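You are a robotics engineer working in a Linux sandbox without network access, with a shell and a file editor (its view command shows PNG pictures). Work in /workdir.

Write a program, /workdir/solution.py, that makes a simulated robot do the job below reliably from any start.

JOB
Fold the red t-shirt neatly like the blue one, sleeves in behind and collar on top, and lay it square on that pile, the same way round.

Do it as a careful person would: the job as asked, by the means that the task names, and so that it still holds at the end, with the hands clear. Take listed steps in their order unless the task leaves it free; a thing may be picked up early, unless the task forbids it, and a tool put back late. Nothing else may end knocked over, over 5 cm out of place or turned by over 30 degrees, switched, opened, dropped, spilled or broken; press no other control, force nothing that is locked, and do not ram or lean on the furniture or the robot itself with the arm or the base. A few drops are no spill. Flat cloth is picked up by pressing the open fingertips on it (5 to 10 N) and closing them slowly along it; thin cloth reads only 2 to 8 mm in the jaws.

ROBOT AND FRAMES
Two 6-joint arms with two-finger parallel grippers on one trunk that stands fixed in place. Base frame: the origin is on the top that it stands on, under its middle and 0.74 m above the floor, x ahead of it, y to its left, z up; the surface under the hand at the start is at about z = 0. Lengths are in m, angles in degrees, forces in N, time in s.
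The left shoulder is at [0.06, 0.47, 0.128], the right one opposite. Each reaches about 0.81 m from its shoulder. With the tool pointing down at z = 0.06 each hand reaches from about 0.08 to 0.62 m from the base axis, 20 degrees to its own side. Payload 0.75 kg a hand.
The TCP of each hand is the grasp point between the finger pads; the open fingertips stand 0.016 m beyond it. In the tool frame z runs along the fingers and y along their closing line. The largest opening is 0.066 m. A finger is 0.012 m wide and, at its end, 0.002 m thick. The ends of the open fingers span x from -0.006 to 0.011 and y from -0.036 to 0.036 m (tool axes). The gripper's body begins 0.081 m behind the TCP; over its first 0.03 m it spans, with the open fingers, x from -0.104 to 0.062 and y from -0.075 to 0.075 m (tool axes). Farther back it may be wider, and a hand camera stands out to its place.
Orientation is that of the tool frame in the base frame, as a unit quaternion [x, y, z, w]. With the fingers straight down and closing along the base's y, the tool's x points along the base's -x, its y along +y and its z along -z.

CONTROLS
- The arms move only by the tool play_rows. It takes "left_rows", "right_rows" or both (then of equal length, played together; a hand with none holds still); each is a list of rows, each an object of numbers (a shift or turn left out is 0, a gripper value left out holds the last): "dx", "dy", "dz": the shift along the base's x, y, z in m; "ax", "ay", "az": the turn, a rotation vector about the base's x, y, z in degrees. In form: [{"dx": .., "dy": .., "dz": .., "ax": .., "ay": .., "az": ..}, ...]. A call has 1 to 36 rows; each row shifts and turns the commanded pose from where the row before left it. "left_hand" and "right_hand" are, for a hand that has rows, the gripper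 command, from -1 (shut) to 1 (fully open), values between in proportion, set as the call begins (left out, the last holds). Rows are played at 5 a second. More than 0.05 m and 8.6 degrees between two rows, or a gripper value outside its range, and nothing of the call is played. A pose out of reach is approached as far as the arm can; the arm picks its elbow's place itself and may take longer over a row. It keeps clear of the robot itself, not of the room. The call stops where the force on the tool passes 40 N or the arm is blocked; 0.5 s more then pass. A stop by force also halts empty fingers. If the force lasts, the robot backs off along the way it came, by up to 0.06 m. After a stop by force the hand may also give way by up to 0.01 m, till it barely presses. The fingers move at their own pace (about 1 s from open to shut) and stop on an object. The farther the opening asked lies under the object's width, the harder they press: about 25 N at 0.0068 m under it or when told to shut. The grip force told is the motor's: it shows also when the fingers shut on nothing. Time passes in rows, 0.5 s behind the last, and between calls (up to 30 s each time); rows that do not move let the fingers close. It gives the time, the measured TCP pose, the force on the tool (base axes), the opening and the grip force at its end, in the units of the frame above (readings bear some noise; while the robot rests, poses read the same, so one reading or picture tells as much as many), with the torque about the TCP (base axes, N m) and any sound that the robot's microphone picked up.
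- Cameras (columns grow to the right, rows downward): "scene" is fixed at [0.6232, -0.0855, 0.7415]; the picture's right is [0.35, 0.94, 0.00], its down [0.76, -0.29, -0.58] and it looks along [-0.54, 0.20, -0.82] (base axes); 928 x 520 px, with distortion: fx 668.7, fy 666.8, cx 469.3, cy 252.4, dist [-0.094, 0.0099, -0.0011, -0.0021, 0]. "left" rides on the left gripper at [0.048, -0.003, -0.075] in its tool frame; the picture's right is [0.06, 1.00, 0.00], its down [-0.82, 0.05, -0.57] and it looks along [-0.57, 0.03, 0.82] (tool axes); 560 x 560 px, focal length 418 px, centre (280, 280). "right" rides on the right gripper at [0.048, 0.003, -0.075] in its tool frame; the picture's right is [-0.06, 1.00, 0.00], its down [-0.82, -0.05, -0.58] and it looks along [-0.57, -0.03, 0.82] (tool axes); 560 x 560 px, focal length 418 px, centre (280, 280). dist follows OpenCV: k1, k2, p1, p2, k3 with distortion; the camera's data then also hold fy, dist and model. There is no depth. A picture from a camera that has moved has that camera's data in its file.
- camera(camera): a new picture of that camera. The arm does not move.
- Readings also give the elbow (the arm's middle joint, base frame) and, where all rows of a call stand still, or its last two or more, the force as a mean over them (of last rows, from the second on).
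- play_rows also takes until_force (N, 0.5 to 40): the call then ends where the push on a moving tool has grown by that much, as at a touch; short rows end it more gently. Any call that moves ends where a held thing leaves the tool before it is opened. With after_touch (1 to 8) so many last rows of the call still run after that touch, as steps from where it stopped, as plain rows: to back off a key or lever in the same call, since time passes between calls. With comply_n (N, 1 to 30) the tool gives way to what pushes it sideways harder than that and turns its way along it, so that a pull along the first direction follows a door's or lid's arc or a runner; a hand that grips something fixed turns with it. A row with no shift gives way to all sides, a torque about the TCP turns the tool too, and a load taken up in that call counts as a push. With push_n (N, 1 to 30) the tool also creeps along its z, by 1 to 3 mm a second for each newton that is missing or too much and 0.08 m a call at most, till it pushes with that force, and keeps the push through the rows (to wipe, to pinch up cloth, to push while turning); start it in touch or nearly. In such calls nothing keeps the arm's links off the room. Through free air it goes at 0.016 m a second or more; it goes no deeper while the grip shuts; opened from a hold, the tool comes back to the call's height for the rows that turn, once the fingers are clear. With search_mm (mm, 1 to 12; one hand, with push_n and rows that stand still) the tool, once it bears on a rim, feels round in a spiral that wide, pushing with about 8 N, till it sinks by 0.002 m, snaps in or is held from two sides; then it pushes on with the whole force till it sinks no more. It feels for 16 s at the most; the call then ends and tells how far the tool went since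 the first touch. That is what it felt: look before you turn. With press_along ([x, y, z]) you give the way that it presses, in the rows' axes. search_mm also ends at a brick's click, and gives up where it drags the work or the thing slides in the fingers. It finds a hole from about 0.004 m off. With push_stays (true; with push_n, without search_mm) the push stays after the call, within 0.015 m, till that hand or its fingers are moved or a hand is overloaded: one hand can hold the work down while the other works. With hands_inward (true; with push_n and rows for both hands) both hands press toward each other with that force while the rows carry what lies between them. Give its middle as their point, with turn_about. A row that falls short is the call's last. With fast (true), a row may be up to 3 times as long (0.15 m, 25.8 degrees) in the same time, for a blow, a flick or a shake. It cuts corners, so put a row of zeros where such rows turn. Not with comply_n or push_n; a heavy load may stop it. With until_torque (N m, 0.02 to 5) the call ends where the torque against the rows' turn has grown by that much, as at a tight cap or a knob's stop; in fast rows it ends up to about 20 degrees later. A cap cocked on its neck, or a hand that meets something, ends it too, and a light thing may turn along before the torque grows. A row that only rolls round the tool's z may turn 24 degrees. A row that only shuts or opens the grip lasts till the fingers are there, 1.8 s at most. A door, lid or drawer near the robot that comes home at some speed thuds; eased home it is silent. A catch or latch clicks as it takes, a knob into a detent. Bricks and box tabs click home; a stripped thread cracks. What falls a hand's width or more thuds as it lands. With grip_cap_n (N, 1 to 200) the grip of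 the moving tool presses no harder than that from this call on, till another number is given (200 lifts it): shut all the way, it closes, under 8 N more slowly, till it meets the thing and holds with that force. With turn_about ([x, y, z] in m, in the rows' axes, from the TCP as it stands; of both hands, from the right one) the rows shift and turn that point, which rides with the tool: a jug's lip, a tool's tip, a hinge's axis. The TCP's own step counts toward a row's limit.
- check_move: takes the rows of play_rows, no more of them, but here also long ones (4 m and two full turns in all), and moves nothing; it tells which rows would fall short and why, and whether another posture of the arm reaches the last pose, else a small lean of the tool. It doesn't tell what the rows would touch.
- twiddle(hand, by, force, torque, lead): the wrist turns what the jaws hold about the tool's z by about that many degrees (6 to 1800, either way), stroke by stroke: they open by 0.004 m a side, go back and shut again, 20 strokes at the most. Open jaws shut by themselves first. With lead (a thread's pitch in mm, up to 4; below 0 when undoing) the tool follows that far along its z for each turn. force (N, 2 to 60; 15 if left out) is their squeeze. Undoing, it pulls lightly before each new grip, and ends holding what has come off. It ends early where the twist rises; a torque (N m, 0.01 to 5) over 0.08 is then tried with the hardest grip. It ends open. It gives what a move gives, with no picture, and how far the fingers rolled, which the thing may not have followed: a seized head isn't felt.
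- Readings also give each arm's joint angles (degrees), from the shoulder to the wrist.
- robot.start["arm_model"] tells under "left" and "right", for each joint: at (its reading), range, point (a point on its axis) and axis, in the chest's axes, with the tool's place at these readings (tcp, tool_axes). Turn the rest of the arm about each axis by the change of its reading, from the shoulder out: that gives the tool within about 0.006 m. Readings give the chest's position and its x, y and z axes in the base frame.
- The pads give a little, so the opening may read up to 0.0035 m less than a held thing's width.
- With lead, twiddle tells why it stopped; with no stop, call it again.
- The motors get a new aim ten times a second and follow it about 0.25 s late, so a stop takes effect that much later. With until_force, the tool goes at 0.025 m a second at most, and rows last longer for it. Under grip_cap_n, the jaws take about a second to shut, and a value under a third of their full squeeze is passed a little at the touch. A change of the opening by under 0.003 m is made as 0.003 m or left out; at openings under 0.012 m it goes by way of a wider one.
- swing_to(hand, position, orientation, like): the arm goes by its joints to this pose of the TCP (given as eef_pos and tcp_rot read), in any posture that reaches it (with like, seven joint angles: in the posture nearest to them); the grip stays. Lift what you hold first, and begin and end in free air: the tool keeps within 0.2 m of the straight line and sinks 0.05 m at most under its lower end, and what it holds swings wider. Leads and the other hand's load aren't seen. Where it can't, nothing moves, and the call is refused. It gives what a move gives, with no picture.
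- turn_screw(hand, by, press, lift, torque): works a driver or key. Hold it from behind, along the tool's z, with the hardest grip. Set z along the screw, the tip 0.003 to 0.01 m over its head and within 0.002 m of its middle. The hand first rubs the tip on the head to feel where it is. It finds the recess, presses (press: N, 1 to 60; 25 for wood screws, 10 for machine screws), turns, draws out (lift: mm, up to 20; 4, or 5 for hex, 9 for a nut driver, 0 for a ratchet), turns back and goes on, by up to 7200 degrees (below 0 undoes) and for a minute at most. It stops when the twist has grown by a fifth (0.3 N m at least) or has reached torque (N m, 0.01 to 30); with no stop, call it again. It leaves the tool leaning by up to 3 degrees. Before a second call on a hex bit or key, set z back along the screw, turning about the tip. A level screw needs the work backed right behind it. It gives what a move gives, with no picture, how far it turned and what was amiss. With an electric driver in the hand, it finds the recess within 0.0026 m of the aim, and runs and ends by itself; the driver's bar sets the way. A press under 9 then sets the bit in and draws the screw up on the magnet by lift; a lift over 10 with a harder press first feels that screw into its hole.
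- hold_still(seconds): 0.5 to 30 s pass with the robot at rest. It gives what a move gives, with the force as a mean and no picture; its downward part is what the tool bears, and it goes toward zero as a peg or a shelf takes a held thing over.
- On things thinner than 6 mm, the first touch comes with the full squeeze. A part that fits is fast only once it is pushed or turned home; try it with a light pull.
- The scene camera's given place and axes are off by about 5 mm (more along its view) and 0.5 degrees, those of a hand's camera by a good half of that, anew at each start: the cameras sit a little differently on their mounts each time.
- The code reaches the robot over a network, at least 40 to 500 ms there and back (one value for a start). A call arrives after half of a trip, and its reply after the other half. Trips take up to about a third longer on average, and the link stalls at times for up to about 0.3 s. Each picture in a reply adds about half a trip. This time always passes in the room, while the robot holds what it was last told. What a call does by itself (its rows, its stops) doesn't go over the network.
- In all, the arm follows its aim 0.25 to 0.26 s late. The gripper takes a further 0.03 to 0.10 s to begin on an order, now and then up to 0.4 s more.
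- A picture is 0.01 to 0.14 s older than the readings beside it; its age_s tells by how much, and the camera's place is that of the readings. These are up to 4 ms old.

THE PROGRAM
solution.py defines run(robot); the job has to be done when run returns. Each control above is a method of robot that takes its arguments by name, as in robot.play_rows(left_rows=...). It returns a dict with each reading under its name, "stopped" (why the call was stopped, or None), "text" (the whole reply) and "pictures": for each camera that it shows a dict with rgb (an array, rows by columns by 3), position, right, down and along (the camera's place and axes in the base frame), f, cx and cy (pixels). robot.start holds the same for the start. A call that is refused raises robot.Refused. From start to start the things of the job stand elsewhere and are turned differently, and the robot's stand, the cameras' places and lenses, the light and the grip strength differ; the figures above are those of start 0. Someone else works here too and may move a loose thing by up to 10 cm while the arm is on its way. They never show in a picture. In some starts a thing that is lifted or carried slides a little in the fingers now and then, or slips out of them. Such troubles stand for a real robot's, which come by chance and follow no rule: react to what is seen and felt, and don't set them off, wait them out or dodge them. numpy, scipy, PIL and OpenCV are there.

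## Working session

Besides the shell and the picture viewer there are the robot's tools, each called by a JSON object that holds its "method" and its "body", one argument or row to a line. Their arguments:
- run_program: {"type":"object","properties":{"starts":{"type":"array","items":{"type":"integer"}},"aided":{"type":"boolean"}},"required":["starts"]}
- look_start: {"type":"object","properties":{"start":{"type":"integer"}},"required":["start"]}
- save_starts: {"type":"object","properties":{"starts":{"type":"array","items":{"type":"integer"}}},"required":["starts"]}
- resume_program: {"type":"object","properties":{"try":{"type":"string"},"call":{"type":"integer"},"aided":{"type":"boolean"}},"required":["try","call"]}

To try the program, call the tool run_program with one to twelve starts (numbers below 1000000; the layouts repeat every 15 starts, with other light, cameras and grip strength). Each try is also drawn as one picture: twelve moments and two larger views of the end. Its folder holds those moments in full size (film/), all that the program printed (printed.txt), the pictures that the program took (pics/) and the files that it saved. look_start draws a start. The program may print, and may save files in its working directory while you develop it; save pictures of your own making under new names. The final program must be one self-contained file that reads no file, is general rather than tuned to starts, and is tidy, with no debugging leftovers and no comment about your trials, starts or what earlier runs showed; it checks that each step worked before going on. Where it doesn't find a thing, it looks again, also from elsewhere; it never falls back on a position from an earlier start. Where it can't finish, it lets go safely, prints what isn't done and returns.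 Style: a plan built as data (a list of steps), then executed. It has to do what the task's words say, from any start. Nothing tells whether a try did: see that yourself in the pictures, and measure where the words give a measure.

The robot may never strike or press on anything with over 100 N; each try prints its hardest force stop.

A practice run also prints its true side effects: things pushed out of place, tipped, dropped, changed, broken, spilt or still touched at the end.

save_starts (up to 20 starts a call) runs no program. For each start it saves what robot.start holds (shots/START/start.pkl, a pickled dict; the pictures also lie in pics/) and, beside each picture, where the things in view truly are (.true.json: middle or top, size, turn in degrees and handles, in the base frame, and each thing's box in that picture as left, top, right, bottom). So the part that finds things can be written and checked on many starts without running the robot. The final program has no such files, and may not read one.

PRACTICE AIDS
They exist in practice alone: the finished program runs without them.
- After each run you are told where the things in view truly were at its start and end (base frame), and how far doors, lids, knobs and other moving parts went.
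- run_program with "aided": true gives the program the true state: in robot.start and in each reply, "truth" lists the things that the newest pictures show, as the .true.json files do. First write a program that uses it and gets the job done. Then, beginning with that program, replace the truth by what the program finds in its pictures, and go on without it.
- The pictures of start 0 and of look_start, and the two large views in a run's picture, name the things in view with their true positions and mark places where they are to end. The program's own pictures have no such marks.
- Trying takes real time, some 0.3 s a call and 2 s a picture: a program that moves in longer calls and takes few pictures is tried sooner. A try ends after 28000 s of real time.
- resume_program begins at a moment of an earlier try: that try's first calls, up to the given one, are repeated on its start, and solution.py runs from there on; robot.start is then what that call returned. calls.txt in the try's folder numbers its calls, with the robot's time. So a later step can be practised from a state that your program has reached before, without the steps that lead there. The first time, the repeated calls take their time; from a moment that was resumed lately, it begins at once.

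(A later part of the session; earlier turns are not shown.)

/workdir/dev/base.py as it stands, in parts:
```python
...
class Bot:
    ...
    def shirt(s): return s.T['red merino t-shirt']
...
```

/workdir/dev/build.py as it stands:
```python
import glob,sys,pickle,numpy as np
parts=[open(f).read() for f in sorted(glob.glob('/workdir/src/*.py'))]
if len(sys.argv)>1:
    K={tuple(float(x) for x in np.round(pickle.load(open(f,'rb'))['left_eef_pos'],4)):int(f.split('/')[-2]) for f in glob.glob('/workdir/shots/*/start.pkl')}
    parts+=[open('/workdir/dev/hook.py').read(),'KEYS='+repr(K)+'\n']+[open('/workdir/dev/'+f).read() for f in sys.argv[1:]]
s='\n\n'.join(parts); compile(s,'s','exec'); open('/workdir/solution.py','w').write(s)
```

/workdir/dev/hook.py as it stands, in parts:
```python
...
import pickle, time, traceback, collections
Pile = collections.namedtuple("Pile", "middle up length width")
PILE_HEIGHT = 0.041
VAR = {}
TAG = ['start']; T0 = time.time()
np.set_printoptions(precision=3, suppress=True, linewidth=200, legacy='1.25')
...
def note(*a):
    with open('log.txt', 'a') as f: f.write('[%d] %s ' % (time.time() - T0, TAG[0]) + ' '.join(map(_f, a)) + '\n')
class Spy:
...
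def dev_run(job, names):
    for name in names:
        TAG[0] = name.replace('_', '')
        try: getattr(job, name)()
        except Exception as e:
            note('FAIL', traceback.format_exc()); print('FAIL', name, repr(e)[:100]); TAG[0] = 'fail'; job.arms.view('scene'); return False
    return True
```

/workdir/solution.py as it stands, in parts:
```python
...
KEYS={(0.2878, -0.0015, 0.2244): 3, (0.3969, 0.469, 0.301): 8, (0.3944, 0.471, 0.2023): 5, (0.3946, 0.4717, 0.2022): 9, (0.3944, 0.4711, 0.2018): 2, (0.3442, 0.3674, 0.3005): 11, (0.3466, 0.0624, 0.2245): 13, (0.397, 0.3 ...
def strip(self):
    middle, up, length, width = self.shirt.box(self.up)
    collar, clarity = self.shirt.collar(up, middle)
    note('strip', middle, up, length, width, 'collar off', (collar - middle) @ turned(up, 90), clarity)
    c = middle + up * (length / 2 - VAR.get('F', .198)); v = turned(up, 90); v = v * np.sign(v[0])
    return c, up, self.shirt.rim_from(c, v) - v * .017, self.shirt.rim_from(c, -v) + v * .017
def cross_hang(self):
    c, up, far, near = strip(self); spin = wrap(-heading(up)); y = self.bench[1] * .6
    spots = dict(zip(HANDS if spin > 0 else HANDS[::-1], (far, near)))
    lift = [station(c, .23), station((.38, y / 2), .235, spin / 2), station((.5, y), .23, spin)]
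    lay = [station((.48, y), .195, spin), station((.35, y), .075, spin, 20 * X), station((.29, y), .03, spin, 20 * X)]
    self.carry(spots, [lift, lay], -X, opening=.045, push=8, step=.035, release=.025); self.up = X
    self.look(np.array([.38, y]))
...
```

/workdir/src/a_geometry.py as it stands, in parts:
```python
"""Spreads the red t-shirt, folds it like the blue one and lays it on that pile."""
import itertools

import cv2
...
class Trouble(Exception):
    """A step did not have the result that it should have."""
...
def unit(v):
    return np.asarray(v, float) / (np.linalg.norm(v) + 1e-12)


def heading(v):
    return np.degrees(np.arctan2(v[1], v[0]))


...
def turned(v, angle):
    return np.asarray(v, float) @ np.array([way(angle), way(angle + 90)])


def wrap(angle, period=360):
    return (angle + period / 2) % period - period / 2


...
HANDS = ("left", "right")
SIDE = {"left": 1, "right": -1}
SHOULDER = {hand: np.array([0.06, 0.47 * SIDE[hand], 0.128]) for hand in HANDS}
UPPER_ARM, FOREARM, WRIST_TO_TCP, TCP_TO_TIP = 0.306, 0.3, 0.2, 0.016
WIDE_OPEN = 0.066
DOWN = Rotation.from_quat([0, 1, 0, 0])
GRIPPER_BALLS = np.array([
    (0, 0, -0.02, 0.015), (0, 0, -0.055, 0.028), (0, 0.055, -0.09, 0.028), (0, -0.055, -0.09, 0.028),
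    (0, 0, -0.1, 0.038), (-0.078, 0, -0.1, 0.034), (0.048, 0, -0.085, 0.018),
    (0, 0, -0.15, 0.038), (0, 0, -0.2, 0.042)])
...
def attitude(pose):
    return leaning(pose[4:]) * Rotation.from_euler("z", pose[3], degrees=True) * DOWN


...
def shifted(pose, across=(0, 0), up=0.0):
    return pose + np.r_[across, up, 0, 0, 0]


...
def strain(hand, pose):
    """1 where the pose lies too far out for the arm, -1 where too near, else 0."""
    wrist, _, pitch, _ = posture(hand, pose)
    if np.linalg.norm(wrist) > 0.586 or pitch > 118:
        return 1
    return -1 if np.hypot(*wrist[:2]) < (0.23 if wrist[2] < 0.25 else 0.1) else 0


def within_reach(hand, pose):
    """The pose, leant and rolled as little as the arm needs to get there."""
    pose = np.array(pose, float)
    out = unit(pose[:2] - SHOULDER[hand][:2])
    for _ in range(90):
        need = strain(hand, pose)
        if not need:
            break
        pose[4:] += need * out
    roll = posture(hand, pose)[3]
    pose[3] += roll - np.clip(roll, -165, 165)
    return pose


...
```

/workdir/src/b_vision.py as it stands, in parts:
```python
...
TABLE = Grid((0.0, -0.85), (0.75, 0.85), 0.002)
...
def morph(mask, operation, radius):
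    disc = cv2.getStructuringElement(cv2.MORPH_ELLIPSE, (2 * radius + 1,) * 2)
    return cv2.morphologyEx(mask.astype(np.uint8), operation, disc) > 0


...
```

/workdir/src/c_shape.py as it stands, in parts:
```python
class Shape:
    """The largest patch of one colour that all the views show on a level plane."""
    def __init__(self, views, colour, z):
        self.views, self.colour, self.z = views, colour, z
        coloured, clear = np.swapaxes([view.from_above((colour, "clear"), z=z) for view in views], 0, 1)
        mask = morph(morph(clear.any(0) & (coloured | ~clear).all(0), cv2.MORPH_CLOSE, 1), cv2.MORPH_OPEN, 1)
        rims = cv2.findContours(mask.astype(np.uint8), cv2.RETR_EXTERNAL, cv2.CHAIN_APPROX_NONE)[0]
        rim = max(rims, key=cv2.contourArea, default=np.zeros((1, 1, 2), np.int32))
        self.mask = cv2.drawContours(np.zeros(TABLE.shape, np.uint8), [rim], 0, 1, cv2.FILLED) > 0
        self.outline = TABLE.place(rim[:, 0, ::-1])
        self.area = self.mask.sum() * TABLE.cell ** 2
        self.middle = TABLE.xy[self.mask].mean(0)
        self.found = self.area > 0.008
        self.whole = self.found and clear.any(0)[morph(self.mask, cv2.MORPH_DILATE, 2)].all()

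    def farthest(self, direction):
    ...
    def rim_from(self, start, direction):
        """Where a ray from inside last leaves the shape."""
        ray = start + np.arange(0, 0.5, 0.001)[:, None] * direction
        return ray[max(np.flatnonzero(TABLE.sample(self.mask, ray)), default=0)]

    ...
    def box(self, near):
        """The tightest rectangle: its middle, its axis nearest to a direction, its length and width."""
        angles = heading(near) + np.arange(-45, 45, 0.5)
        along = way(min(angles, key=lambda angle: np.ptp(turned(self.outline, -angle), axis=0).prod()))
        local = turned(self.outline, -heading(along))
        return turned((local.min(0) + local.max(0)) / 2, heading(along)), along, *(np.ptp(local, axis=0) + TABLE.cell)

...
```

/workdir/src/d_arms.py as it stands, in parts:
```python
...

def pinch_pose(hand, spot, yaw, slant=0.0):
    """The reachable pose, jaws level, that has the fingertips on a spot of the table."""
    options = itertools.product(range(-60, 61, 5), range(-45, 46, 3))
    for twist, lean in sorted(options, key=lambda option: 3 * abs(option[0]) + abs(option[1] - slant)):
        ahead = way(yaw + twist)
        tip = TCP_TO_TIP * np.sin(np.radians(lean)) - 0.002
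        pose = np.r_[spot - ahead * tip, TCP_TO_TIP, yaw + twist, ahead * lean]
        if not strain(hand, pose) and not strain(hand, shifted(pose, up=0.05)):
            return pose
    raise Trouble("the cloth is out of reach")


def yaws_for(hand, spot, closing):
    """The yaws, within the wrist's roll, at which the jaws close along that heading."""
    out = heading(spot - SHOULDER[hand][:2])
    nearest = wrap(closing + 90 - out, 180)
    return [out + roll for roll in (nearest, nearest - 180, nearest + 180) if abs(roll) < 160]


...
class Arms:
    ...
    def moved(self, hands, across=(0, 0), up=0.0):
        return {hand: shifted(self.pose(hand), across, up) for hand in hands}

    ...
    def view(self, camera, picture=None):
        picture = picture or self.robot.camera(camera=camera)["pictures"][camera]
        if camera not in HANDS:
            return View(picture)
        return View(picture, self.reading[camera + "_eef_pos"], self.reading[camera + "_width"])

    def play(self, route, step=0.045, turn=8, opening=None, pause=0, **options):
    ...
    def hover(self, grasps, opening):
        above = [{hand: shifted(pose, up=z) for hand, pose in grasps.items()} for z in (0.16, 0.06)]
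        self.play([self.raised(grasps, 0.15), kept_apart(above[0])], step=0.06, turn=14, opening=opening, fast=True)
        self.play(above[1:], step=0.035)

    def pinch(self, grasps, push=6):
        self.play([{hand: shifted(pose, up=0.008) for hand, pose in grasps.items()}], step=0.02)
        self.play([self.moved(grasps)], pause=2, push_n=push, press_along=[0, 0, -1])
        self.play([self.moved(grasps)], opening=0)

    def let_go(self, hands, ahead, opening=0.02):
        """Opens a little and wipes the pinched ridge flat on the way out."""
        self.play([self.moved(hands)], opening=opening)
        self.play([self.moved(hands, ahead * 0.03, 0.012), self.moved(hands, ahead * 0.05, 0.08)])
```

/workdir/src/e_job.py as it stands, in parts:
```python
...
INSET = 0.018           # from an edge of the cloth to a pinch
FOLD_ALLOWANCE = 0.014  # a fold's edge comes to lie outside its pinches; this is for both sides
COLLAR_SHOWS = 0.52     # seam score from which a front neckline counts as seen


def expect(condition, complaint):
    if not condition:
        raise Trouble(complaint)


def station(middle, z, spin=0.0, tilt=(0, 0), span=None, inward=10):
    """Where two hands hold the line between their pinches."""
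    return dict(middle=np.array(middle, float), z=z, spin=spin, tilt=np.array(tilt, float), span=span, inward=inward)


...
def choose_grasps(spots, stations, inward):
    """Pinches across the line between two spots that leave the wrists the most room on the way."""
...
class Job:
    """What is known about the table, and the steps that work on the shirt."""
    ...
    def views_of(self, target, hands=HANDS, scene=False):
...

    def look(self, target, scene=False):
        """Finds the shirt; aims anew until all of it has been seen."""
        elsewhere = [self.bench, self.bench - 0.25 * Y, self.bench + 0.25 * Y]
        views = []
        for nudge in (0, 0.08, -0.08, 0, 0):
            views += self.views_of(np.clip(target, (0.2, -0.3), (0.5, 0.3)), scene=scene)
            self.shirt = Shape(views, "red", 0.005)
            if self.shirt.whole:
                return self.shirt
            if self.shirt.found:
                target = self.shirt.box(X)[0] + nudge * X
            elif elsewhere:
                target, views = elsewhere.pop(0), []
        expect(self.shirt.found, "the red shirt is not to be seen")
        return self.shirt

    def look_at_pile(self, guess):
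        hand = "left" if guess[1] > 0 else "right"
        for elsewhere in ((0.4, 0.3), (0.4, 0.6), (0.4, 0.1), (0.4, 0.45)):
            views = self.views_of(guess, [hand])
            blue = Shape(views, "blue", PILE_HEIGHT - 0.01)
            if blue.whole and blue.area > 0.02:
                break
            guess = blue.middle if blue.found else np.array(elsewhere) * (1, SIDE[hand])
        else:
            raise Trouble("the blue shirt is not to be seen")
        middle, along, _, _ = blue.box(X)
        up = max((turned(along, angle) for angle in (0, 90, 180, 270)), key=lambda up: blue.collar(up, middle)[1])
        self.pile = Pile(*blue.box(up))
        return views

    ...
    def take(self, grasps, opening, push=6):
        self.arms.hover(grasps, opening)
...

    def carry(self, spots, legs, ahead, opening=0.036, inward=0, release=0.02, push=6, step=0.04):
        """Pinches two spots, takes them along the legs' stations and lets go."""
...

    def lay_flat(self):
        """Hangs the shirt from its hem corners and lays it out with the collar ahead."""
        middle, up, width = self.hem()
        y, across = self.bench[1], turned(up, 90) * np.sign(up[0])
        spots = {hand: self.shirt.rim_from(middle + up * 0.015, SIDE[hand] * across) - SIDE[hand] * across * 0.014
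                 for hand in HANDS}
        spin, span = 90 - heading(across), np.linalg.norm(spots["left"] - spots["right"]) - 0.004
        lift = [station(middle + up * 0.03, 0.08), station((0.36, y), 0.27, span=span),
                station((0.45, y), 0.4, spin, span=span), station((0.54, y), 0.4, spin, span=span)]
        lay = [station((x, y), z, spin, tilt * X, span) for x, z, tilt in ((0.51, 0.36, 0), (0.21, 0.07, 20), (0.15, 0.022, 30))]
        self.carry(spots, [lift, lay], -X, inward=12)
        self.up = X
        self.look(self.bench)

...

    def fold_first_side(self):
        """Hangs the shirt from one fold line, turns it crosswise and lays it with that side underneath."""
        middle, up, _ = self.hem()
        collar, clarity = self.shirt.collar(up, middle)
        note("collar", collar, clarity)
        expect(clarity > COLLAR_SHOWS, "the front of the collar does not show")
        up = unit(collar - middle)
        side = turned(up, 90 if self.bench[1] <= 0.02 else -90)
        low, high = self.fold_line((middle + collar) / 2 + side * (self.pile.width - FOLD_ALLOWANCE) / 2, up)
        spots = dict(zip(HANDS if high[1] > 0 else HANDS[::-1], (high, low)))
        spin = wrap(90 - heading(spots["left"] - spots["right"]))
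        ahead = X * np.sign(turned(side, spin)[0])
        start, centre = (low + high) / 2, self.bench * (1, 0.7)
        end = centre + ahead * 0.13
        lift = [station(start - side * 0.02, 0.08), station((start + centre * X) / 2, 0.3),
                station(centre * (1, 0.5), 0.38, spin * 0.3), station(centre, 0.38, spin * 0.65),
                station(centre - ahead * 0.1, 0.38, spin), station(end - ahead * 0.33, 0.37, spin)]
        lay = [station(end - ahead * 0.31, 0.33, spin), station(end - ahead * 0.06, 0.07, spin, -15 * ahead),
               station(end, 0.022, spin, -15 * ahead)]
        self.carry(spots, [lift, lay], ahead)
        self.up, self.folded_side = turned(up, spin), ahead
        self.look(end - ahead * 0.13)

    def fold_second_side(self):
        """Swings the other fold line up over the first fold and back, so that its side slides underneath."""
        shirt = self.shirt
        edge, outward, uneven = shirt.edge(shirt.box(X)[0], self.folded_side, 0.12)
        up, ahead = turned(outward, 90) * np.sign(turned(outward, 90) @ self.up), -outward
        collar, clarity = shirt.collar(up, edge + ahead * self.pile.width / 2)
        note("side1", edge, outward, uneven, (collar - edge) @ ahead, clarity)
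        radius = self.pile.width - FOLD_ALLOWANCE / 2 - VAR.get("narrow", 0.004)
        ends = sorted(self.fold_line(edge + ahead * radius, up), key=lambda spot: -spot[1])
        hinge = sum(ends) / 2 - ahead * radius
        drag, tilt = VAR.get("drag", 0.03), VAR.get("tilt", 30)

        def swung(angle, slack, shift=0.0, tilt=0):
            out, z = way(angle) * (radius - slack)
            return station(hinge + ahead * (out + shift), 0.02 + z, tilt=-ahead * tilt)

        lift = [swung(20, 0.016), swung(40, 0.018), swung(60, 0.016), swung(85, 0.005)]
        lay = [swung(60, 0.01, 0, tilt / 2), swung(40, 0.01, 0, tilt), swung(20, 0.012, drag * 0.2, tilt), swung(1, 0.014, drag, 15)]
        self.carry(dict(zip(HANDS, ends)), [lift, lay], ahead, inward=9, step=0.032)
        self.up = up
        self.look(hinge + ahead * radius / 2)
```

```bash
cd /workdir; grep -v truth runs/006_start10/log.txt | grep '#' | cut -c1-200 | tail -4; grep -v truth runs/006_start3/log.txt | grep '#' | cut -c1-260 | tail -3;  grep -n "scoop" -r dev/*.py runs/003_start3/solution.py runs/002_start0/solution.py | head
```

```text
[177] layflat #22 t45 l [0.456 0.149 0.081] [-86   2 -12] e [ 1 -3  5] F [0 0 4] w35.8 r [ 0.468 -0.099  0.066] [94 -2 11] e [ -3  -1 -10] F [ 8  5 -1] w35.5 
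[183] layflat #25 t46 l [0.453 0.154 0.022] [-86   1 -12] e [-1  3 -2] F [ 0 -1  2] w35.8 r [ 0.47  -0.093  0.04 ] [94  0 13] e [-1  4 16] F [0 1 2] w35.5 
[194] layflat #26 t48 l [0.454 0.154 0.017] [-86   1 -12] e [ 1 -1 -6] F [1 0 6] w35.5 r [ 0.47  -0.093  0.031] [94  0 13] e [ 0  0 -9] F [0 0 2] w35.5 
[210] layflat #27 t49 l [0.453 0.153 0.016] [-86   1 -13] e [-1  0  0] F [ 0 -1  9] w2.6 r [ 0.47  -0.093  0.029] [94  0 13] e [ 0  0 -2] F [0 1 1] w0.0 
[293] layflat #29 t61 l [0.148 0.013 0.032] [-91  31 -11] e [-2  1 10] F [ 0 -1  1] w2.3 r [ 0.147 -0.246  0.029] [91 26 -2] e [-3  2  7] F [0 1 2] w2.1 
[302] layflat #30 t62 l [0.149 0.013 0.032] [-91  31 -11] e [1 0 0] F [ 0 -2  1] w20.3 r [ 0.147 -0.252  0.027] [91 26 -4] e [-1 -6 -2] F [-1 -4  1] w20.3 
[312] layflat #31 t63 l [0.149 0.013 0.032] [-91  31 -11] e [ 50   0 -80] F [0 0 2] w20.3 r [ 0.121 -0.254  0.033] [92 26 -5] e [ 24  -2 -74] F [ 0 -1 -2] w20.3  left hand out of reach, approached as far as the arm can: row 1 (row 1: the arm would meet the rob
```

```bash
cd /workdir; python3 - <<'E'
import re
def sub(f,a,b):
    s=open(f).read(); assert a in s,(f,a); open(f,'w').write(s.replace(a,b,1))
sub('src/a_geometry.py','import itertools\n','import collections\nimport itertools\n')
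sub('src/a_geometry.py','''def within_reach(hand, pose):
    """The pose, leant and rolled as little as the arm needs to get there."""
    pose = np.array(pose, float)
    out = unit(pose[:2] - SHOULDER[hand][:2])
    for _ in range(90):
        need = strain(hand, pose)
        if not need:
            break
        pose[4:] += need * out
''','''def meets_trunk(pose):
    centres = pose[:3] + attitude(pose).apply(GRIPPER_BALLS[:, :3])
    return (np.hypot(*centres[:, :2].T) - GRIPPER_BALLS[:, 3]).min() < TRUNK_RADIUS


def within_reach(hand, pose):
    """The pose, leant and rolled as little as the arm needs to get there."""
    pose = np.array(pose, float)
    out = unit(pose[:2] - SHOULDER[hand][:2])
    for _ in range(90):
        need = strain(hand, pose) * out - meets_trunk(pose) * X
        if not need.any():
            break
        pose[4:] += need
''')
sub('src/a_geometry.py','WIDE_OPEN = 0.066\n','WIDE_OPEN, TRUNK_RADIUS = 0.066, 0.04\n')
sub('src/d_arms.py','''def pinch_pose(hand, spot, yaw, slant=0.0):''','''def pinch_pose(hand, spot, yaw, slant=0.0, floor=0.0):''')
sub('src/d_arms.py','''pose = np.r_[spot - ahead * tip, TCP_TO_TIP, yaw + twist, ahead * lean]
        if not strain(hand, pose) and not strain(hand, shifted(pose, up=0.05)):''','''pose = np.r_[spot - ahead * tip, floor + TCP_TO_TIP, yaw + twist, ahead * lean]
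        if not (strain(hand, pose) or strain(hand, shifted(pose, up=0.05)) or meets_trunk(pose)):''')
sub('src/d_arms.py','''    def pinch(self, grasps, push=6):
        self.play([{hand: shifted(pose, up=0.008) for hand, pose in grasps.items()}], step=0.02)
        self.play([self.moved(grasps)], pause=2, push_n=push, press_along=[0, 0, -1])
        self.play([self.moved(grasps)], opening=0)
''','''    def press(self, grasps, push):
        """Sets the fingertips down and pushes till they sink no more."""
        def heights():
            return np.array([self.pose(hand)[2] - pose[2] for hand, pose in grasps.items()])

        self.play([{hand: shifted(pose, up=0.008) for hand, pose in grasps.items()}], step=0.02)
        for _ in range(4):
            before = heights()
            self.play([self.moved(grasps)], pause=2, push_n=push, press_along=[0, 0, -1])
            if np.all((heights() < 0.004) | (before - heights() < 0.003)):
                break

    def pinch(self, grasps, push=6):
        self.press(grasps, push)
        self.play([self.moved(grasps)], opening=0)
''')
sub('src/e_job.py','''FOLD_ALLOWANCE = 0.014  # a fold's edge comes to lie outside its pinches; this is for both sides
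''','''PILE_HEIGHT = 0.041
''')
sub('src/e_job.py','''def expect(''','''Pile = collections.namedtuple("Pile", "middle up length width")


def expect(''')
sub('src/e_job.py','side * (self.pile.width - FOLD_ALLOWANCE) / 2','side * self.pile.width / 2')
sub('src/e_job.py','self.pile.width - FOLD_ALLOWANCE / 2 - VAR.get("narrow", 0.004)','self.pile.width - 0.019')
sub('src/e_job.py','''        for elsewhere in ((0.4, 0.3), (0.4, 0.6), (0.4, 0.1), (0.4, 0.45)):
            views = self.views_of(guess, [hand])
            blue = Shape(views, "blue", PILE_HEIGHT - 0.01)
            if blue.whole and blue.area > 0.02:
                break
            guess = blue.middle if blue.found else np.array(elsewhere) * (1, SIDE[hand])
        else:
            raise Trouble("the blue shirt is not to be seen")
''','''        elsewhere = [np.array([0.4, y * SIDE[hand]]) for y in (0.3, 0.6, 0.1)]
        blue = self.find("blue", PILE_HEIGHT - 0.01, [guess] + elsewhere, [hand])
        expect(blue.whole and blue.area > 0.02, "the blue shirt is not to be seen")
''')
sub('src/e_job.py','''        self.pile = Pile(*blue.box(up))
        return views''','''        self.pile = Pile(*blue.box(up))
        return blue.views''')
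s=open('src/e_job.py').read()
a=s.index('    def look(self, target'); b=s.index('    def look_at_pile')
s=s[:a]+'''    def find(self, colour, z, places, hands=HANDS, scene=False):
        """Looks at the places in turn, and aims anew until all of the patch has been seen."""
        for target in places:
            views = []
            for _ in range(4):
                if len(hands) == 2:
                    target = np.clip(target, (0.2, -0.3), (0.5, 0.3))
                views += self.views_of(target, hands, scene)
                shape = Shape(views, colour, z)
                if shape.whole or not shape.found:
                    break
                hidden = shape.unseen[np.argmax(np.linalg.norm(shape.unseen - shape.middle, axis=1))]
                target = (shape.middle + hidden) / 2
            if shape.found:
                break
        return shape

    def look(self, target, scene=False):
        self.shirt = self.find("red", 0.005, [target] + [self.bench + y * Y for y in (0, -0.3, 0.3)], scene=scene)
        expect(self.shirt.found, "the red shirt is not to be seen")
        return self.shirt

'''+s[b:]
open('src/e_job.py','w').write(s)
sub('src/c_shape.py','''        self.whole = self.found and clear.any(0)[morph(self.mask, cv2.MORPH_DILATE, 2)].all()
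''','''        self.unseen = TABLE.xy[morph(self.mask, cv2.MORPH_DILATE, 2) & ~clear.any(0)]
        self.whole = self.found and not len(self.unseen)
''')
sub('dev/hook.py','''Pile = collections.namedtuple("Pile", "middle up length width")
PILE_HEIGHT = 0.041
''','')
E
cat > dev/exp.py <<'E'
def cross_hang(self):
    middle, up, length, width = self.shirt.box(self.up)
    collar, clarity = self.shirt.collar(up, middle)
    note('strip', middle, up, length, width, 'collar off', (collar - middle) @ turned(up, 90), clarity)
    c = middle + up * (length / 2 - VAR.get('F', .2)); v = turned(up, 90); v = v * np.sign(v[0]); i = VAR['inset']
    far, near = self.shirt.rim_from(c, v) - v * i, self.shirt.rim_from(c, -v) + v * i
    spin = wrap(-heading(up)); y = self.bench[1] * .6
    spots = dict(zip(HANDS if spin > 0 else HANDS[::-1], (far, near)))
    g = choose_grasps(spots, [station((.5, y), .23, spin)], 0); w = np.mean([np.linalg.norm(p[4:]) for p in g.values()]) + VAR.get('more', 0)
    lift = [station(c, .23, inward=w), station((.38, y / 2), .235, spin / 2, inward=w), station((.5, y), .23, spin, inward=w)]
    lay = [station((.48, y), .195, spin, inward=w), station((.35, y), .075, spin, 20 * X, inward=w), station((.29, y), .03, spin, 20 * X, inward=w)]
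    self.carry(spots, [lift, lay], -X, opening=VAR['op'], push=8, step=.035, release=.025); self.up = X
    self.look(np.array([.38, y]))
def tow(self, grasp, opening, legs, ahead):
    R = 'right'
    self.take({R: grasp}, opening, 8)
    for leg in legs:
        self.arms.play([{R: np.r_[xy, z, grasp[3] + spin, lean]} for xy, z, spin, lean in leg], step=.03)
        self.arms.view('scene')
    self.arms.let_go([R], ahead, .03)
def slide(self, goal):
    R = 'right'; m, up, L, W = self.shirt.box(X); d = goal - m
    if np.linalg.norm(d) < .02: return
    spot = m + unit(d) * .045; g = pinch_pose(R, spot, yaws_for(R, spot, heading(d) + 90)[0]); spin = wrap(heading(self.pile.up) - heading(up))
    self.arms.hover({R: g}, .066); self.arms.press({R: g}, 5)
    p = self.arms.pose(R); e = goal + turned(spot - m, spin)
    route = [{R: np.r_[(q := pinch_pose(R, spot + (e - spot) * t, g[3] + spin * t))[:2], p[2], q[3:]]} for t in (.25, .5, .75, 1)]
    self.arms.play(route, step=.025, push_n=5, press_along=[0, 0, -1])
    TAG[0] = 'slide'; self.shirt = self.find('red', .012, [goal], [R]); TAG[0] = 'transfer'
def transfer(self):
    R = 'right'; P = self.pile; kind = VAR['T']; H = PILE_HEIGHT
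    if VAR.get('slide'): slide(self, P.middle + VAR['slide'])
    m, up, L, W = self.shirt.box(X); spin = wrap(heading(P.up) - heading(up)); note('packet', m, up, L, W)
    op = VAR.get('top', .045); deep = VAR.get('deep', .033); z = VAR.get('z', .1); tilt = VAR.get('tt', 30)
    d = {'S': turned(up, -90), 'A': turned(up, -90), 'P': -up, 'C': unit(-up * .1 + turned(up, -90) * .085)}[kind]
    rim = self.shirt.rim_from(m, d)
    spot = rim - d * (deep - op / 2) if kind != 'A' else rim - d * .02
    g = pinch_pose(R, spot, yaws_for(R, spot, heading(d) + 90 * (kind == 'A'))[0])
    d2 = turned(d, spin); end = P.middle + turned((rim - d * (deep - .008) if kind != 'A' else spot) - m, spin)
    if kind == 'P':
        x = VAR.get('x', 0)
        legs = [[(spot - d * .05, .12, 0, 0 * X), (spot - d * .15, .28, 0, 0 * X), (end - d2 * (.2 + x), .28, spin, 0 * X)],
                [(end - d2 * (.18 + x), .185 + H, spin, 0 * X), (end - d2 * (.06 + x / 2), .075 + H, spin, -d2 * 20), (end, .025 + H, spin, -d2 * 20)]]
    else:
        reach = (rim - m) @ d * 2; togo = (end - spot) @ d2
        legs = [[(spot + d * .0, .04, 0, -d * 10)] + ([(end - d2 * (reach + .1), .05, spin, -d2 * tilt)] if togo > reach + .12 else []) + [(end - d2 * min(togo + .02, reach + .0), z, spin, -d2 * tilt)],
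                [(end - d2 * .06, z, spin, -d2 * tilt)], [(end, H + .022, spin, -d2 * 20)]]
    tow(self, g, op, legs, d2)
    TAG[0] = 'end'; S = self.find('red', H + .01, [P.middle], [R]); m, up, L, W = S.box(P.up); note('end', m - P.middle, heading(up), L, W, S.area / L / W); self.arms.view('scene')
Job.cross_hang = cross_hang; Job.transfer = transfer
def run(robot):
    spy = Spy(robot); job = Job(spy)
    key = tuple(np.round(robot.start['left_eef_pos'], 4)); s = KEYS.get(key)
    VAR.update(TABLE_OF_VARS.get(s, {})); note('start', s, VAR)
    if dev_run(job, ['survey']):
        note(job.pile, job.room, job.bench)
        dev_run(job, ['spread', 'lay_flat', 'fold_first_side', 'fold_second_side', 'cross_hang', 'transfer'])
TABLE_OF_VARS = {
 0: dict(inset=.03, op=.045, T='S', z=.1), 12: dict(inset=.04, op=.045, T='S', z=.14), 4: dict(inset=.03, op=.066, T='S', z=.12, slide=(0, .25)),
 10: dict(inset=.04, op=.066, T='A', z=.12), 6: dict(inset=.02, op=.066, T='P'), 3: dict(inset=.03, op=.055, more=15, T='P', x=.06),
 9: dict(inset=.02, op=.055, more=15, T='C', z=.1, slide=(.21, .18)), 11: dict(inset=.03, op=.055, T='S', z=.12, top=.06, deep=.045),
 13: dict(inset=.04, op=.055, T='C', z=.08, slide=(.21, .18)), 14: dict(inset=.035, op=.055, more=10, T='P', top=.06, deep=.045)}
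E
python3 dev/build.py exp.py; python3 dev/fake.py 12; tail -5 /tmp/fake/log.txt | cut -c1-200;  python3 dev/fake.py 6; tail -5 /tmp/fake/log.txt | cut -c1-200
```

```text
[6] transfer #90 t0 r [ 0.392 -0.589  0.143] [ 2 -1 20] e [0 0 0] F [0 1 0] w30.0 
[6] end #91 t0 r [ 0.444 -0.358  0.44 ] [181  39  11] e [0 0 0] F [0 1 0] w66.0 
[6] end #92 truth {'corners': [[0.234, 0.171, 0.02], [0.215, -0.175, 0.01], [0.419, -0.184, 0.014], [0.415, 0.184, 0.013]], 'top_z': 0.029, 'own_corners': [[0.244, -0.178, 0.002], [0.401, -0.181, 0.00
[7] end end [-0.066  0.373] 0.500 0.198 0.355 0.919
[7] end #93 truth {'corners': [[0.234, 0.171, 0.02], [0.215, -0.175, 0.01], [0.419, -0.184, 0.014], [0.415, 0.184, 0.013]], 'top_z': 0.029, 'own_corners': [[0.244, -0.178, 0.002], [0.401, -0.181, 0.00
  !! crosshang [  0.011   0.586  95.367 132.967] {'left': array([  0.5  ,   0.11 ,   0.23 , -90.   ,   9.284, -20.103]), 'right': array([ 0.5  , -0.047,  0.23 , 90.   , 15.144, 27.049])}
[6] transfer #88 t0 r [ 0.262 -0.281  0.146] [91 20  0] e [0 0 0] F [0 0 0] w30.0 
[6] end #89 t0 r [ 0.405 -0.268  0.44 ] [195  39  23] e [0 0 0] F [0 0 0] w66.0 
[6] end #90 truth {'corners': [[0.22, 0.216, 0.013], [0.218, -0.141, 0.014], [0.401, -0.134, 0.008], [0.398, 0.227, 0.014]], 'top_z': 0.025, 'own_corners': [[0.374, 0.226, 0.002], [0.252, 0.213, 0.002
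[7] end end [-0.08   0.301] -0.500 0.185 0.367 0.924
[7] end #91 truth {'corners': [[0.22, 0.216, 0.013], [0.218, -0.141, 0.014], [0.401, -0.134, 0.008], [0.398, 0.227, 0.014]], 'top_z': 0.025, 'own_corners': [[0.374, 0.226, 0.002], [0.252, 0.213, 0.002
```

{"method": "run_program", "body": {
  "starts": [0,12,4,10,6,3,9,11,13,14],
  "aided": true
}}

```text
start 0: the program ran to its end; ended at 185 s after 98 calls; force stops 0; side effects: none; picture: runs/007_start0/film.png
truly, at the start (base frame, m): red merino t-shirt middle [0.375, 0.013, 0.023], its own corners (two of the hem, then the upper outer ends) [[0.284, 0.019, 0.002], [0.335, -0.057, 0.015], [0.403, -0.087, 0.011], [0.37, 0.12, 0.001]], the middle of its top edge [0.468, -0.05, 0.015], 24% lying open; folded blue t-shirt middle [0.385, -0.384, 0.03], turned -89.0 degrees; yellow heddle shaft middle [0.352, 0.408, 0.047], turned -90.0 degrees; folded yellow t-shirt middle [0.391, -0.378, 0.01], turned -91.0 degrees; white raddle middle [0.387, 0.408, 0.047], turned -90.0 degrees; purple warp beam middle [0.289, 0.408, 0.016], turned -90.0 degrees; blue heddle shaft middle [0.422, 0.408, 0.047], turned -90.0 degrees; bare cloth beam middle [0.225, 0.408, 0.016], turned -90.0 degrees; red heddle shaft middle [0.457, 0.408, 0.047], turned -90.0 degrees; green heddle shaft middle [0.492, 0.408, 0.047], turned -90.0 degrees; black reed middle [0.527, 0.408, 0.047], turned -90.0 degrees
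truly, at the end (base frame, m): red merino t-shirt middle [0.36, -0.353, 0.044], its own corners (two of the hem, then the upper outer ends) [[0.379, -0.195, 0.011], [0.397, -0.412, 0.053], [0.423, -0.348, 0.042], [0.406, -0.311, 0.038]], the middle of its top edge [0.463, -0.379, 0.042], 34% lying open; folded blue t-shirt middle [0.388, -0.406, 0.03], turned -81.0 degrees; folded yellow t-shirt middle [0.391, -0.385, 0.01], turned -89.0 degrees
truly, parts that move: mailer left lid wing turns from 90 (shut) to 0 (open) degrees: 0 at the start, 0 to 0 on the way, 0 at the end; mailer left back ear turns from 90 (shut) to 0 (open) degrees: 0 at the start, 0 to 0 on the way, 0 at the end

start 12: the program ran to its end; ended at 193 s after 100 calls; force stops 0; side effects: none; picture: runs/007_start12/film.png
truly, at the start (base frame, m): red merino t-shirt middle [0.321, 0.032, 0.023], its own corners (two of the hem, then the upper outer ends) [[0.232, 0.015, 0.002], [0.3, -0.046, 0.015], [0.374, -0.058, 0.011], [0.29, 0.135, 0.001]], the middle of its top edge [0.427, -0.006, 0.015], 24% lying open; folded blue t-shirt middle [0.385, -0.384, 0.03], turned -89.0 degrees; folded yellow t-shirt middle [0.391, -0.379, 0.01], turned -91.0 degrees; blue heddle shaft middle [0.423, 0.408, 0.047], turned -90.0 degrees; black reed middle [0.528, 0.408, 0.047], turned -90.0 degrees
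truly, at the end (base frame, m): red merino t-shirt middle [0.375, -0.326, 0.043], its own corners (two of the hem, then the upper outer ends) [[0.287, -0.165, 0.002], [0.465, -0.242, 0.02], [0.412, -0.306, 0.056], [0.375, -0.199, 0.018]], the middle of its top edge [0.451, -0.399, 0.043], 37% lying open; folded blue t-shirt middle [0.385, -0.384, 0.03], turned -89.0 degrees
truly, parts that move: mailer left lid wing turns from 90 (shut) to 0 (open) degrees: 0 at the start, 0 to 0 on the way, 0 at the end; mailer left side turns from 90 (shut) to 0 (open) degrees: 0 at the start, 0 to 0 on the way, 0 at the end; mailer left back ear turns from 90 (shut) to 0 (open) degrees: 0 at the start, 0 to 0 on the way, 0 at the end; mailer lid flap turns from 90 (shut) to 0 (open) degrees: 0 at the start, 0 to 0 on the way, 0 at the end; mailer lid turns from 90 (shut) to 0 (open) degrees: -0 at the start, -0 to -0 on the way, -0 at the end; mailer back wall turns from 90 (shut) to 0 (open) degrees: -0 at the start, -0 to -0 on the way, -0 at the end; mailer left front ear turns from 90 (shut) to 0 (open) degrees: -0 at the start, -0 to -0 on the way, -0 at the end

start 4: the program ran to its end; ended at 211 s after 113 calls; force stops 0; side effects: none; picture: runs/007_start4/film.png
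truly, at the start (base frame, m): red merino t-shirt middle [0.413, -0.039, 0.023], its own corners (two of the hem, then the upper outer ends) [[0.322, -0.027, 0.002], [0.368, -0.106, 0.015], [0.435, -0.141, 0.011], [0.414, 0.069, 0.001]], the middle of its top edge [0.502, -0.107, 0.015], 24% lying open; yellow heddle shaft middle [0.352, 0.358, 0.047], turned -90.0 degrees; white raddle middle [0.387, 0.358, 0.047], turned -90.0 degrees; blue heddle shaft middle [0.422, 0.358, 0.047], turned -90.0 degrees; purple warp beam middle [0.289, 0.358, 0.016], turned -90.0 degrees; red heddle shaft middle [0.457, 0.358, 0.047], turned -90.0 degrees; green heddle shaft middle [0.492, 0.358, 0.047], turned -90.0 degrees; bare cloth beam middle [0.225, 0.358, 0.016], turned -90.0 degrees; folded blue t-shirt middle [0.385, -0.434, 0.03], turned -89.0 degrees; black reed middle [0.527, 0.358, 0.047], turned -90.0 degrees; folded yellow t-shirt middle [0.391, -0.428, 0.01], turned -91.0 degrees
truly, at the end (base frame, m): red merino t-shirt middle [0.359, -0.372, 0.043], its own corners (two of the hem, then the upper outer ends) [[0.279, -0.21, 0.011], [0.401, -0.27, 0.006], [0.407, -0.346, 0.056], [0.355, -0.295, 0.008]], the middle of its top edge [0.455, -0.421, 0.042], 35% lying open; folded blue t-shirt middle [0.385, -0.434, 0.03], turned -89.0 degrees; folded yellow t-shirt middle [0.391, -0.428, 0.01], turned -91.0 degrees
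truly, parts that move: mailer left lid wing turns from 90 (shut) to 0 (open) degrees: 0 at the start, 0 to 0 on the way, 0 at the end

start 10: the program ran to its end; ended at 160 s after 81 calls; force stops 0; side effects: knit tee is still touched; picture: runs/007_start10/film.png
truly, at the start (base frame, m): red merino t-shirt middle [0.402, -0.019, 0.023], its own corners (two of the hem, then the upper outer ends) [[0.316, -0.05, 0.002], [0.393, -0.099, 0.015], [0.468, -0.1, 0.011], [0.354, 0.077, 0.001]], the middle of its top edge [0.512, -0.039, 0.015], 24% lying open; folded blue t-shirt middle [0.385, -0.434, 0.03], turned -89.0 degrees; folded yellow t-shirt middle [0.391, -0.429, 0.01], turned -91.0 degrees; yellow heddle shaft middle [0.353, 0.358, 0.047], turned -90.0 degrees; white raddle middle [0.388, 0.358, 0.047], turned -90.0 degrees; blue heddle shaft middle [0.423, 0.358, 0.047], turned -90.0 degrees; red heddle shaft middle [0.458, 0.358, 0.047], turned -90.0 degrees; purple warp beam middle [0.289, 0.358, 0.016], turned -90.0 degrees; green heddle shaft middle [0.493, 0.358, 0.047], turned -90.0 degrees; bare cloth beam middle [0.225, 0.358, 0.016], turned -90.0 degrees; black reed middle [0.528, 0.358, 0.047], turned -90.0 degrees
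truly, at the end (base frame, m): red merino t-shirt middle [0.358, 0.015, 0.017], its own corners (two of the hem, then the upper outer ends) [[0.395, 0.066, 0.002], [0.402, -0.039, 0.006], [0.428, 0.023, 0.001], [0.4, 0.016, 0.013]], the middle of its top edge [0.456, 0.002, 0.008], 28% lying open; purple warp beam middle [0.289, 0.358, 0.016], turned -90.0 degrees; yellow heddle shaft middle [0.353, 0.358, 0.047], turned -90.0 degrees; bare cloth beam middle [0.225, 0.358, 0.016], turned -90.0 degrees; white raddle middle [0.388, 0.358, 0.047], turned -90.0 degrees; blue heddle shaft middle [0.423, 0.358, 0.047], turned -90.0 degrees; red heddle shaft middle [0.458, 0.358, 0.047], turned -90.0 degrees; green heddle shaft middle [0.493, 0.358, 0.047], turned -90.0 degrees; black reed middle [0.528, 0.358, 0.047], turned -90.0 degrees; folded yellow t-shirt middle [0.391, -0.429, 0.01], turned -91.0 degrees; folded blue t-shirt middle [0.385, -0.434, 0.03], turned -89.0 degrees
FAIL cross_hang Trouble('a hand did not get where it was sent')

start 6: the program ran to its end; ended at 177 s after 93 calls; force stops 0; side effects: none; picture: runs/007_start6/film.png
truly, at the start (base frame, m): red merino t-shirt middle [0.381, 0.16, 0.023], its own corners (two of the hem, then the upper outer ends) [[0.296, 0.126, 0.002], [0.375, 0.079, 0.015], [0.45, 0.082, 0.011], [0.33, 0.254, 0.001]], the middle of its top edge [0.492, 0.144, 0.015], 24% lying open; white raddle middle [0.388, 0.508, 0.047], turned -90.0 degrees; blue heddle shaft middle [0.423, 0.508, 0.047], turned -90.0 degrees; yellow heddle shaft middle [0.353, 0.508, 0.047], turned -90.0 degrees; red heddle shaft middle [0.458, 0.508, 0.047], turned -90.0 degrees; green heddle shaft middle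 [0.493, 0.508, 0.047], turned -90.0 degrees; black reed middle [0.528, 0.508, 0.047], turned -90.0 degrees; folded blue t-shirt middle [0.385, -0.284, 0.03], turned -89.0 degrees; bare cloth beam middle [0.225, 0.508, 0.016], turned -90.0 degrees; folded yellow t-shirt middle [0.391, -0.279, 0.01], turned -91.0 degrees
truly, at the end (base frame, m): red merino t-shirt middle [0.438, -0.285, 0.06], its own corners (two of the hem, then the upper outer ends) [[0.464, -0.212, 0.04], [0.386, -0.256, 0.045], [0.472, -0.325, 0.042], [0.499, -0.22, 0.024]], the middle of its top edge [0.526, -0.318, 0.041], 26% lying open; folded blue t-shirt middle [0.385, -0.284, 0.03], turned -89.0 degrees; folded yellow t-shirt middle [0.391, -0.279, 0.01], turned -91.0 degrees
truly, parts that move: mailer left back ear turns from 90 (shut) to 0 (open) degrees: 0 at the start, 0 to 0 on the way, 0 at the end; mailer left lid wing turns from 90 (shut) to 0 (open) degrees: 0 at the start, 0 to 0 on the way, 0 at the end; mailer left side turns from 90 (shut) to 0 (open) degrees: 0 at the start, 0 to 0 on the way, 0 at the end; mailer left front ear turns from 90 (shut) to 0 (open) degrees: -0 at the start, -0 to -0 on the way, -0 at the end

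start 3: the program ran to its end; ended at 134 s after 64 calls; force stops 0; side effects: none; picture: runs/007_start3/film.png
truly, at the start (base frame, m): red merino t-shirt middle [0.357, -0.228, 0.023], its own corners (two of the hem, then the upper outer ends) [[0.269, -0.251, 0.002], [0.341, -0.307, 0.015], [0.415, -0.315, 0.011], [0.319, -0.128, 0.001]], the middle of its top edge [0.465, -0.259, 0.015], 24% lying open; yellow heddle shaft middle [0.352, 0.208, 0.047], turned -90.0 degrees; purple warp beam middle [0.289, 0.208, 0.016], turned -90.0 degrees; white raddle middle [0.387, 0.208, 0.047], turned -90.0 degrees; bare cloth beam middle [0.225, 0.208, 0.016], turned -90.0 degrees; blue heddle shaft middle [0.422, 0.208, 0.047], turned -90.0 degrees; folded blue t-shirt middle [0.385, -0.584, 0.03], turned -89.0 degrees; red heddle shaft middle [0.457, 0.208, 0.047], turned -90.0 degrees; folded yellow t-shirt middle [0.391, -0.578, 0.01], turned -91.0 degrees; green heddle shaft middle [0.492, 0.208, 0.047], turned -90.0 degrees; black reed middle [0.527, 0.208, 0.047], turned -90.0 degrees
truly, at the end (base frame, m): red merino t-shirt middle [0.381, -0.111, 0.012], its own corners (two of the hem, then the upper outer ends) [[0.391, 0.089, 0.002], [0.341, 0.064, 0.002], [0.364, -0.204, 0.001], [0.378, -0.186, 0.001]], the middle of its top edge [0.374, -0.282, 0.002], 50% lying open
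FAIL cross_hang Trouble('there is no room for both hands')

start 9: the program ran to its end; ended at 224 s after 116 calls; force stops 0; side effects: none; picture: runs/007_start9/film.png
truly, at the start (base frame, m): red merino t-shirt middle [0.337, -0.166, 0.023], its own corners (two of the hem, then the upper outer ends) [[0.26, -0.213, 0.002], [0.345, -0.246, 0.015], [0.418, -0.232, 0.011], [0.272, -0.081, 0.001]], the middle of its top edge [0.45, -0.163, 0.015], 24% lying open; red heddle shaft middle [0.407, 0.258, 0.047], turned -90.0 degrees; blue heddle shaft middle [0.372, 0.258, 0.047], turned -90.0 degrees; green heddle shaft middle [0.442, 0.258, 0.047], turned -90.0 degrees; white raddle middle [0.337, 0.258, 0.047], turned -90.0 degrees; black reed middle [0.477, 0.258, 0.047], turned -90.0 degrees; yellow heddle shaft middle [0.302, 0.258, 0.047], turned -90.0 degrees; folded blue t-shirt middle [0.335, -0.534, 0.03], turned -89.0 degrees; folded yellow t-shirt middle [0.341, -0.528, 0.01], turned -91.0 degrees; purple warp beam middle [0.239, 0.258, 0.016], turned -90.0 degrees; bare cloth beam middle [0.175, 0.258, 0.016], turned -90.0 degrees; purple spool middle [0.19, -0.715, 0.011], turned -90.0 degrees
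truly, at the end (base frame, m): red merino t-shirt middle [0.32, -0.482, 0.045], its own corners (two of the hem, then the upper outer ends) [[0.37, -0.407, 0.009], [0.397, -0.513, 0.042], [0.378, -0.44, 0.044], [0.359, -0.444, 0.033]], the middle of its top edge [0.411, -0.489, 0.035], 28% lying open; folded blue t-shirt middle [0.316, -0.558, 0.03], turned -81.0 degrees
truly, parts that move: mailer left lid wing turns from 90 (shut) to 0 (open) degrees: 0 at the start, 0 to 0 on the way, 0 at the end; mailer left back ear turns from 90 (shut) to 0 (open) degrees: 0 at the start, 0 to 0 on the way, 0 at the end; mailer left side turns from 90 (shut) to 0 (open) degrees: 0 at the start, 0 to 0 on the way, 0 at the end; mailer left front ear turns from 90 (shut) to 0 (open) degrees: -0 at the start, -0 to -0 on the way, -0 at the end; mailer lid turns from 90 (shut) to 0 (open) degrees: -0 at the start, -0 to -0 on the way, -0 at the end; mailer back wall turns from 90 (shut) to 0 (open) degrees: -0 at the start, -0 to -0 on the way, -0 at the end; mailer lid flap turns from 90 (shut) to 0 (open) degrees: 0 at the start, 0 to 0 on the way, 0 at the end

start 11: the program ran to its end; ended at 12 s after 13 calls; force stops 0; side effects: none; picture: runs/007_start11/film.png
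truly, at the start (base frame, m): red merino t-shirt middle [0.356, 0.22, 0.023], its own corners (two of the hem, then the upper outer ends) [[0.265, 0.213, 0.002], [0.326, 0.145, 0.015], [0.398, 0.125, 0.011], [0.336, 0.325, 0.001]], the middle of its top edge [0.457, 0.171, 0.015], 24% lying open; folded blue t-shirt middle [0.385, -0.184, 0.03], turned -89.0 degrees; folded yellow t-shirt middle [0.391, -0.178, 0.01], turned -91.0 degrees; yellow heddle shaft middle [0.352, 0.608, 0.047], turned -90.0 degrees; white raddle middle [0.387, 0.608, 0.047], turned -90.0 degrees; blue heddle shaft middle [0.422, 0.608, 0.047], turned -90.0 degrees; red heddle shaft middle [0.457, 0.608, 0.047], turned -90.0 degrees; purple warp beam middle [0.289, 0.608, 0.016], turned -90.0 degrees; black reed middle [0.527, 0.608, 0.047], turned -90.0 degrees; purple spool middle [0.24, -0.365, 0.011], turned -90.0 degrees
truly, at the end (base frame, m): red merino t-shirt middle [0.356, 0.22, 0.023], its own corners (two of the hem, then the upper outer ends) [[0.265, 0.213, 0.002], [0.326, 0.145, 0.015], [0.398, 0.125, 0.011], [0.336, 0.325, 0.001]], the middle of its top edge [0.457, 0.171, 0.015], 24% lying open; folded blue t-shirt middle [0.385, -0.184, 0.03], turned -89.0 degrees; folded yellow t-shirt middle [0.391, -0.178, 0.01], turned -91.0 degrees
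FAIL survey Trouble('the blue shirt is not to be seen')

start 13: the program ran to its end; ended at 27 s after 17 calls; force stops 0; side effects: knit tee is still touched; picture: runs/007_start13/film.png
truly, at the start (base frame, m): red merino t-shirt middle [0.369, -0.148, 0.023], its own corners (two of the hem, then the upper outer ends) [[0.28, -0.131, 0.002], [0.321, -0.213, 0.015], [0.385, -0.251, 0.011], [0.378, -0.041, 0.001]], the middle of its top edge [0.454, -0.222, 0.015], 24% lying open; yellow heddle shaft middle [0.352, 0.308, 0.047], turned -90.0 degrees; white raddle middle [0.387, 0.308, 0.047], turned -90.0 degrees; blue heddle shaft middle [0.422, 0.308, 0.047], turned -90.0 degrees; purple warp beam middle [0.289, 0.308, 0.016], turned -90.0 degrees; green heddle shaft middle [0.492, 0.308, 0.047], turned -90.0 degrees; folded blue t-shirt middle [0.385, -0.484, 0.03], turned -89.0 degrees; folded yellow t-shirt middle [0.391, -0.478, 0.01], turned -91.0 degrees; black reed middle [0.527, 0.308, 0.047], turned -90.0 degrees
truly, at the end (base frame, m): red merino t-shirt middle [0.37, -0.147, 0.023], its own corners (two of the hem, then the upper outer ends) [[0.28, -0.131, 0.002], [0.321, -0.212, 0.015], [0.384, -0.247, 0.01], [0.367, -0.048, 0.006]], the middle of its top edge [0.454, -0.221, 0.016], 23% lying open; folded yellow t-shirt middle [0.391, -0.478, 0.01], turned -91.0 degrees; folded blue t-shirt middle [0.385, -0.484, 0.03], turned -89.0 degrees; yellow heddle shaft middle [0.352, 0.308, 0.047], turned -90.0 degrees; purple warp beam middle [0.289, 0.308, 0.016], turned -90.0 degrees; green heddle shaft middle [0.492, 0.308, 0.047], turned -90.0 degrees; black reed middle [0.527, 0.308, 0.047], turned -90.0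 degrees; purple spool middle [0.24, -0.665, 0.011], turned -90.0 degrees
FAIL spread Trouble('a pinch caught no cloth')

start 14: the program ran to its end; ended at 132 s after 67 calls; force stops 0; side effects: none; picture: runs/007_start14/film.png
truly, at the start (base frame, m): red merino t-shirt middle [0.296, -0.079, 0.023], its own corners (two of the hem, then the upper outer ends) [[0.207, -0.061, 0.002], [0.247, -0.143, 0.015], [0.312, -0.182, 0.011], [0.305, 0.028, 0.001]], the middle of its top edge [0.381, -0.153, 0.015], 24% lying open; folded blue t-shirt middle [0.385, -0.484, 0.03], turned -89.0 degrees; yellow heddle shaft middle [0.352, 0.308, 0.047], turned -90.0 degrees; white raddle middle [0.387, 0.308, 0.047], turned -90.0 degrees; folded yellow t-shirt middle [0.391, -0.478, 0.01], turned -91.0 degrees; blue heddle shaft middle [0.422, 0.308, 0.047], turned -90.0 degrees; red heddle shaft middle [0.457, 0.308, 0.047], turned -90.0 degrees; purple warp beam middle [0.289, 0.308, 0.016], turned -90.0 degrees; green heddle shaft middle [0.492, 0.308, 0.047], turned -90.0 degrees; black reed middle [0.527, 0.308, 0.047], turned -90.0 degrees; purple spool middle [0.24, -0.665, 0.011], turned -90.0 degrees
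truly, at the end (base frame, m): red merino t-shirt middle [0.382, -0.054, 0.01], its own corners (two of the hem, then the upper outer ends) [[0.422, 0.148, 0.002], [0.366, 0.139, 0.002], [0.336, -0.131, 0.001], [0.364, -0.14, 0.001]], the middle of its top edge [0.374, -0.222, 0.002], 49% lying open
FAIL cross_hang Trouble('there is no room for both hands')
```

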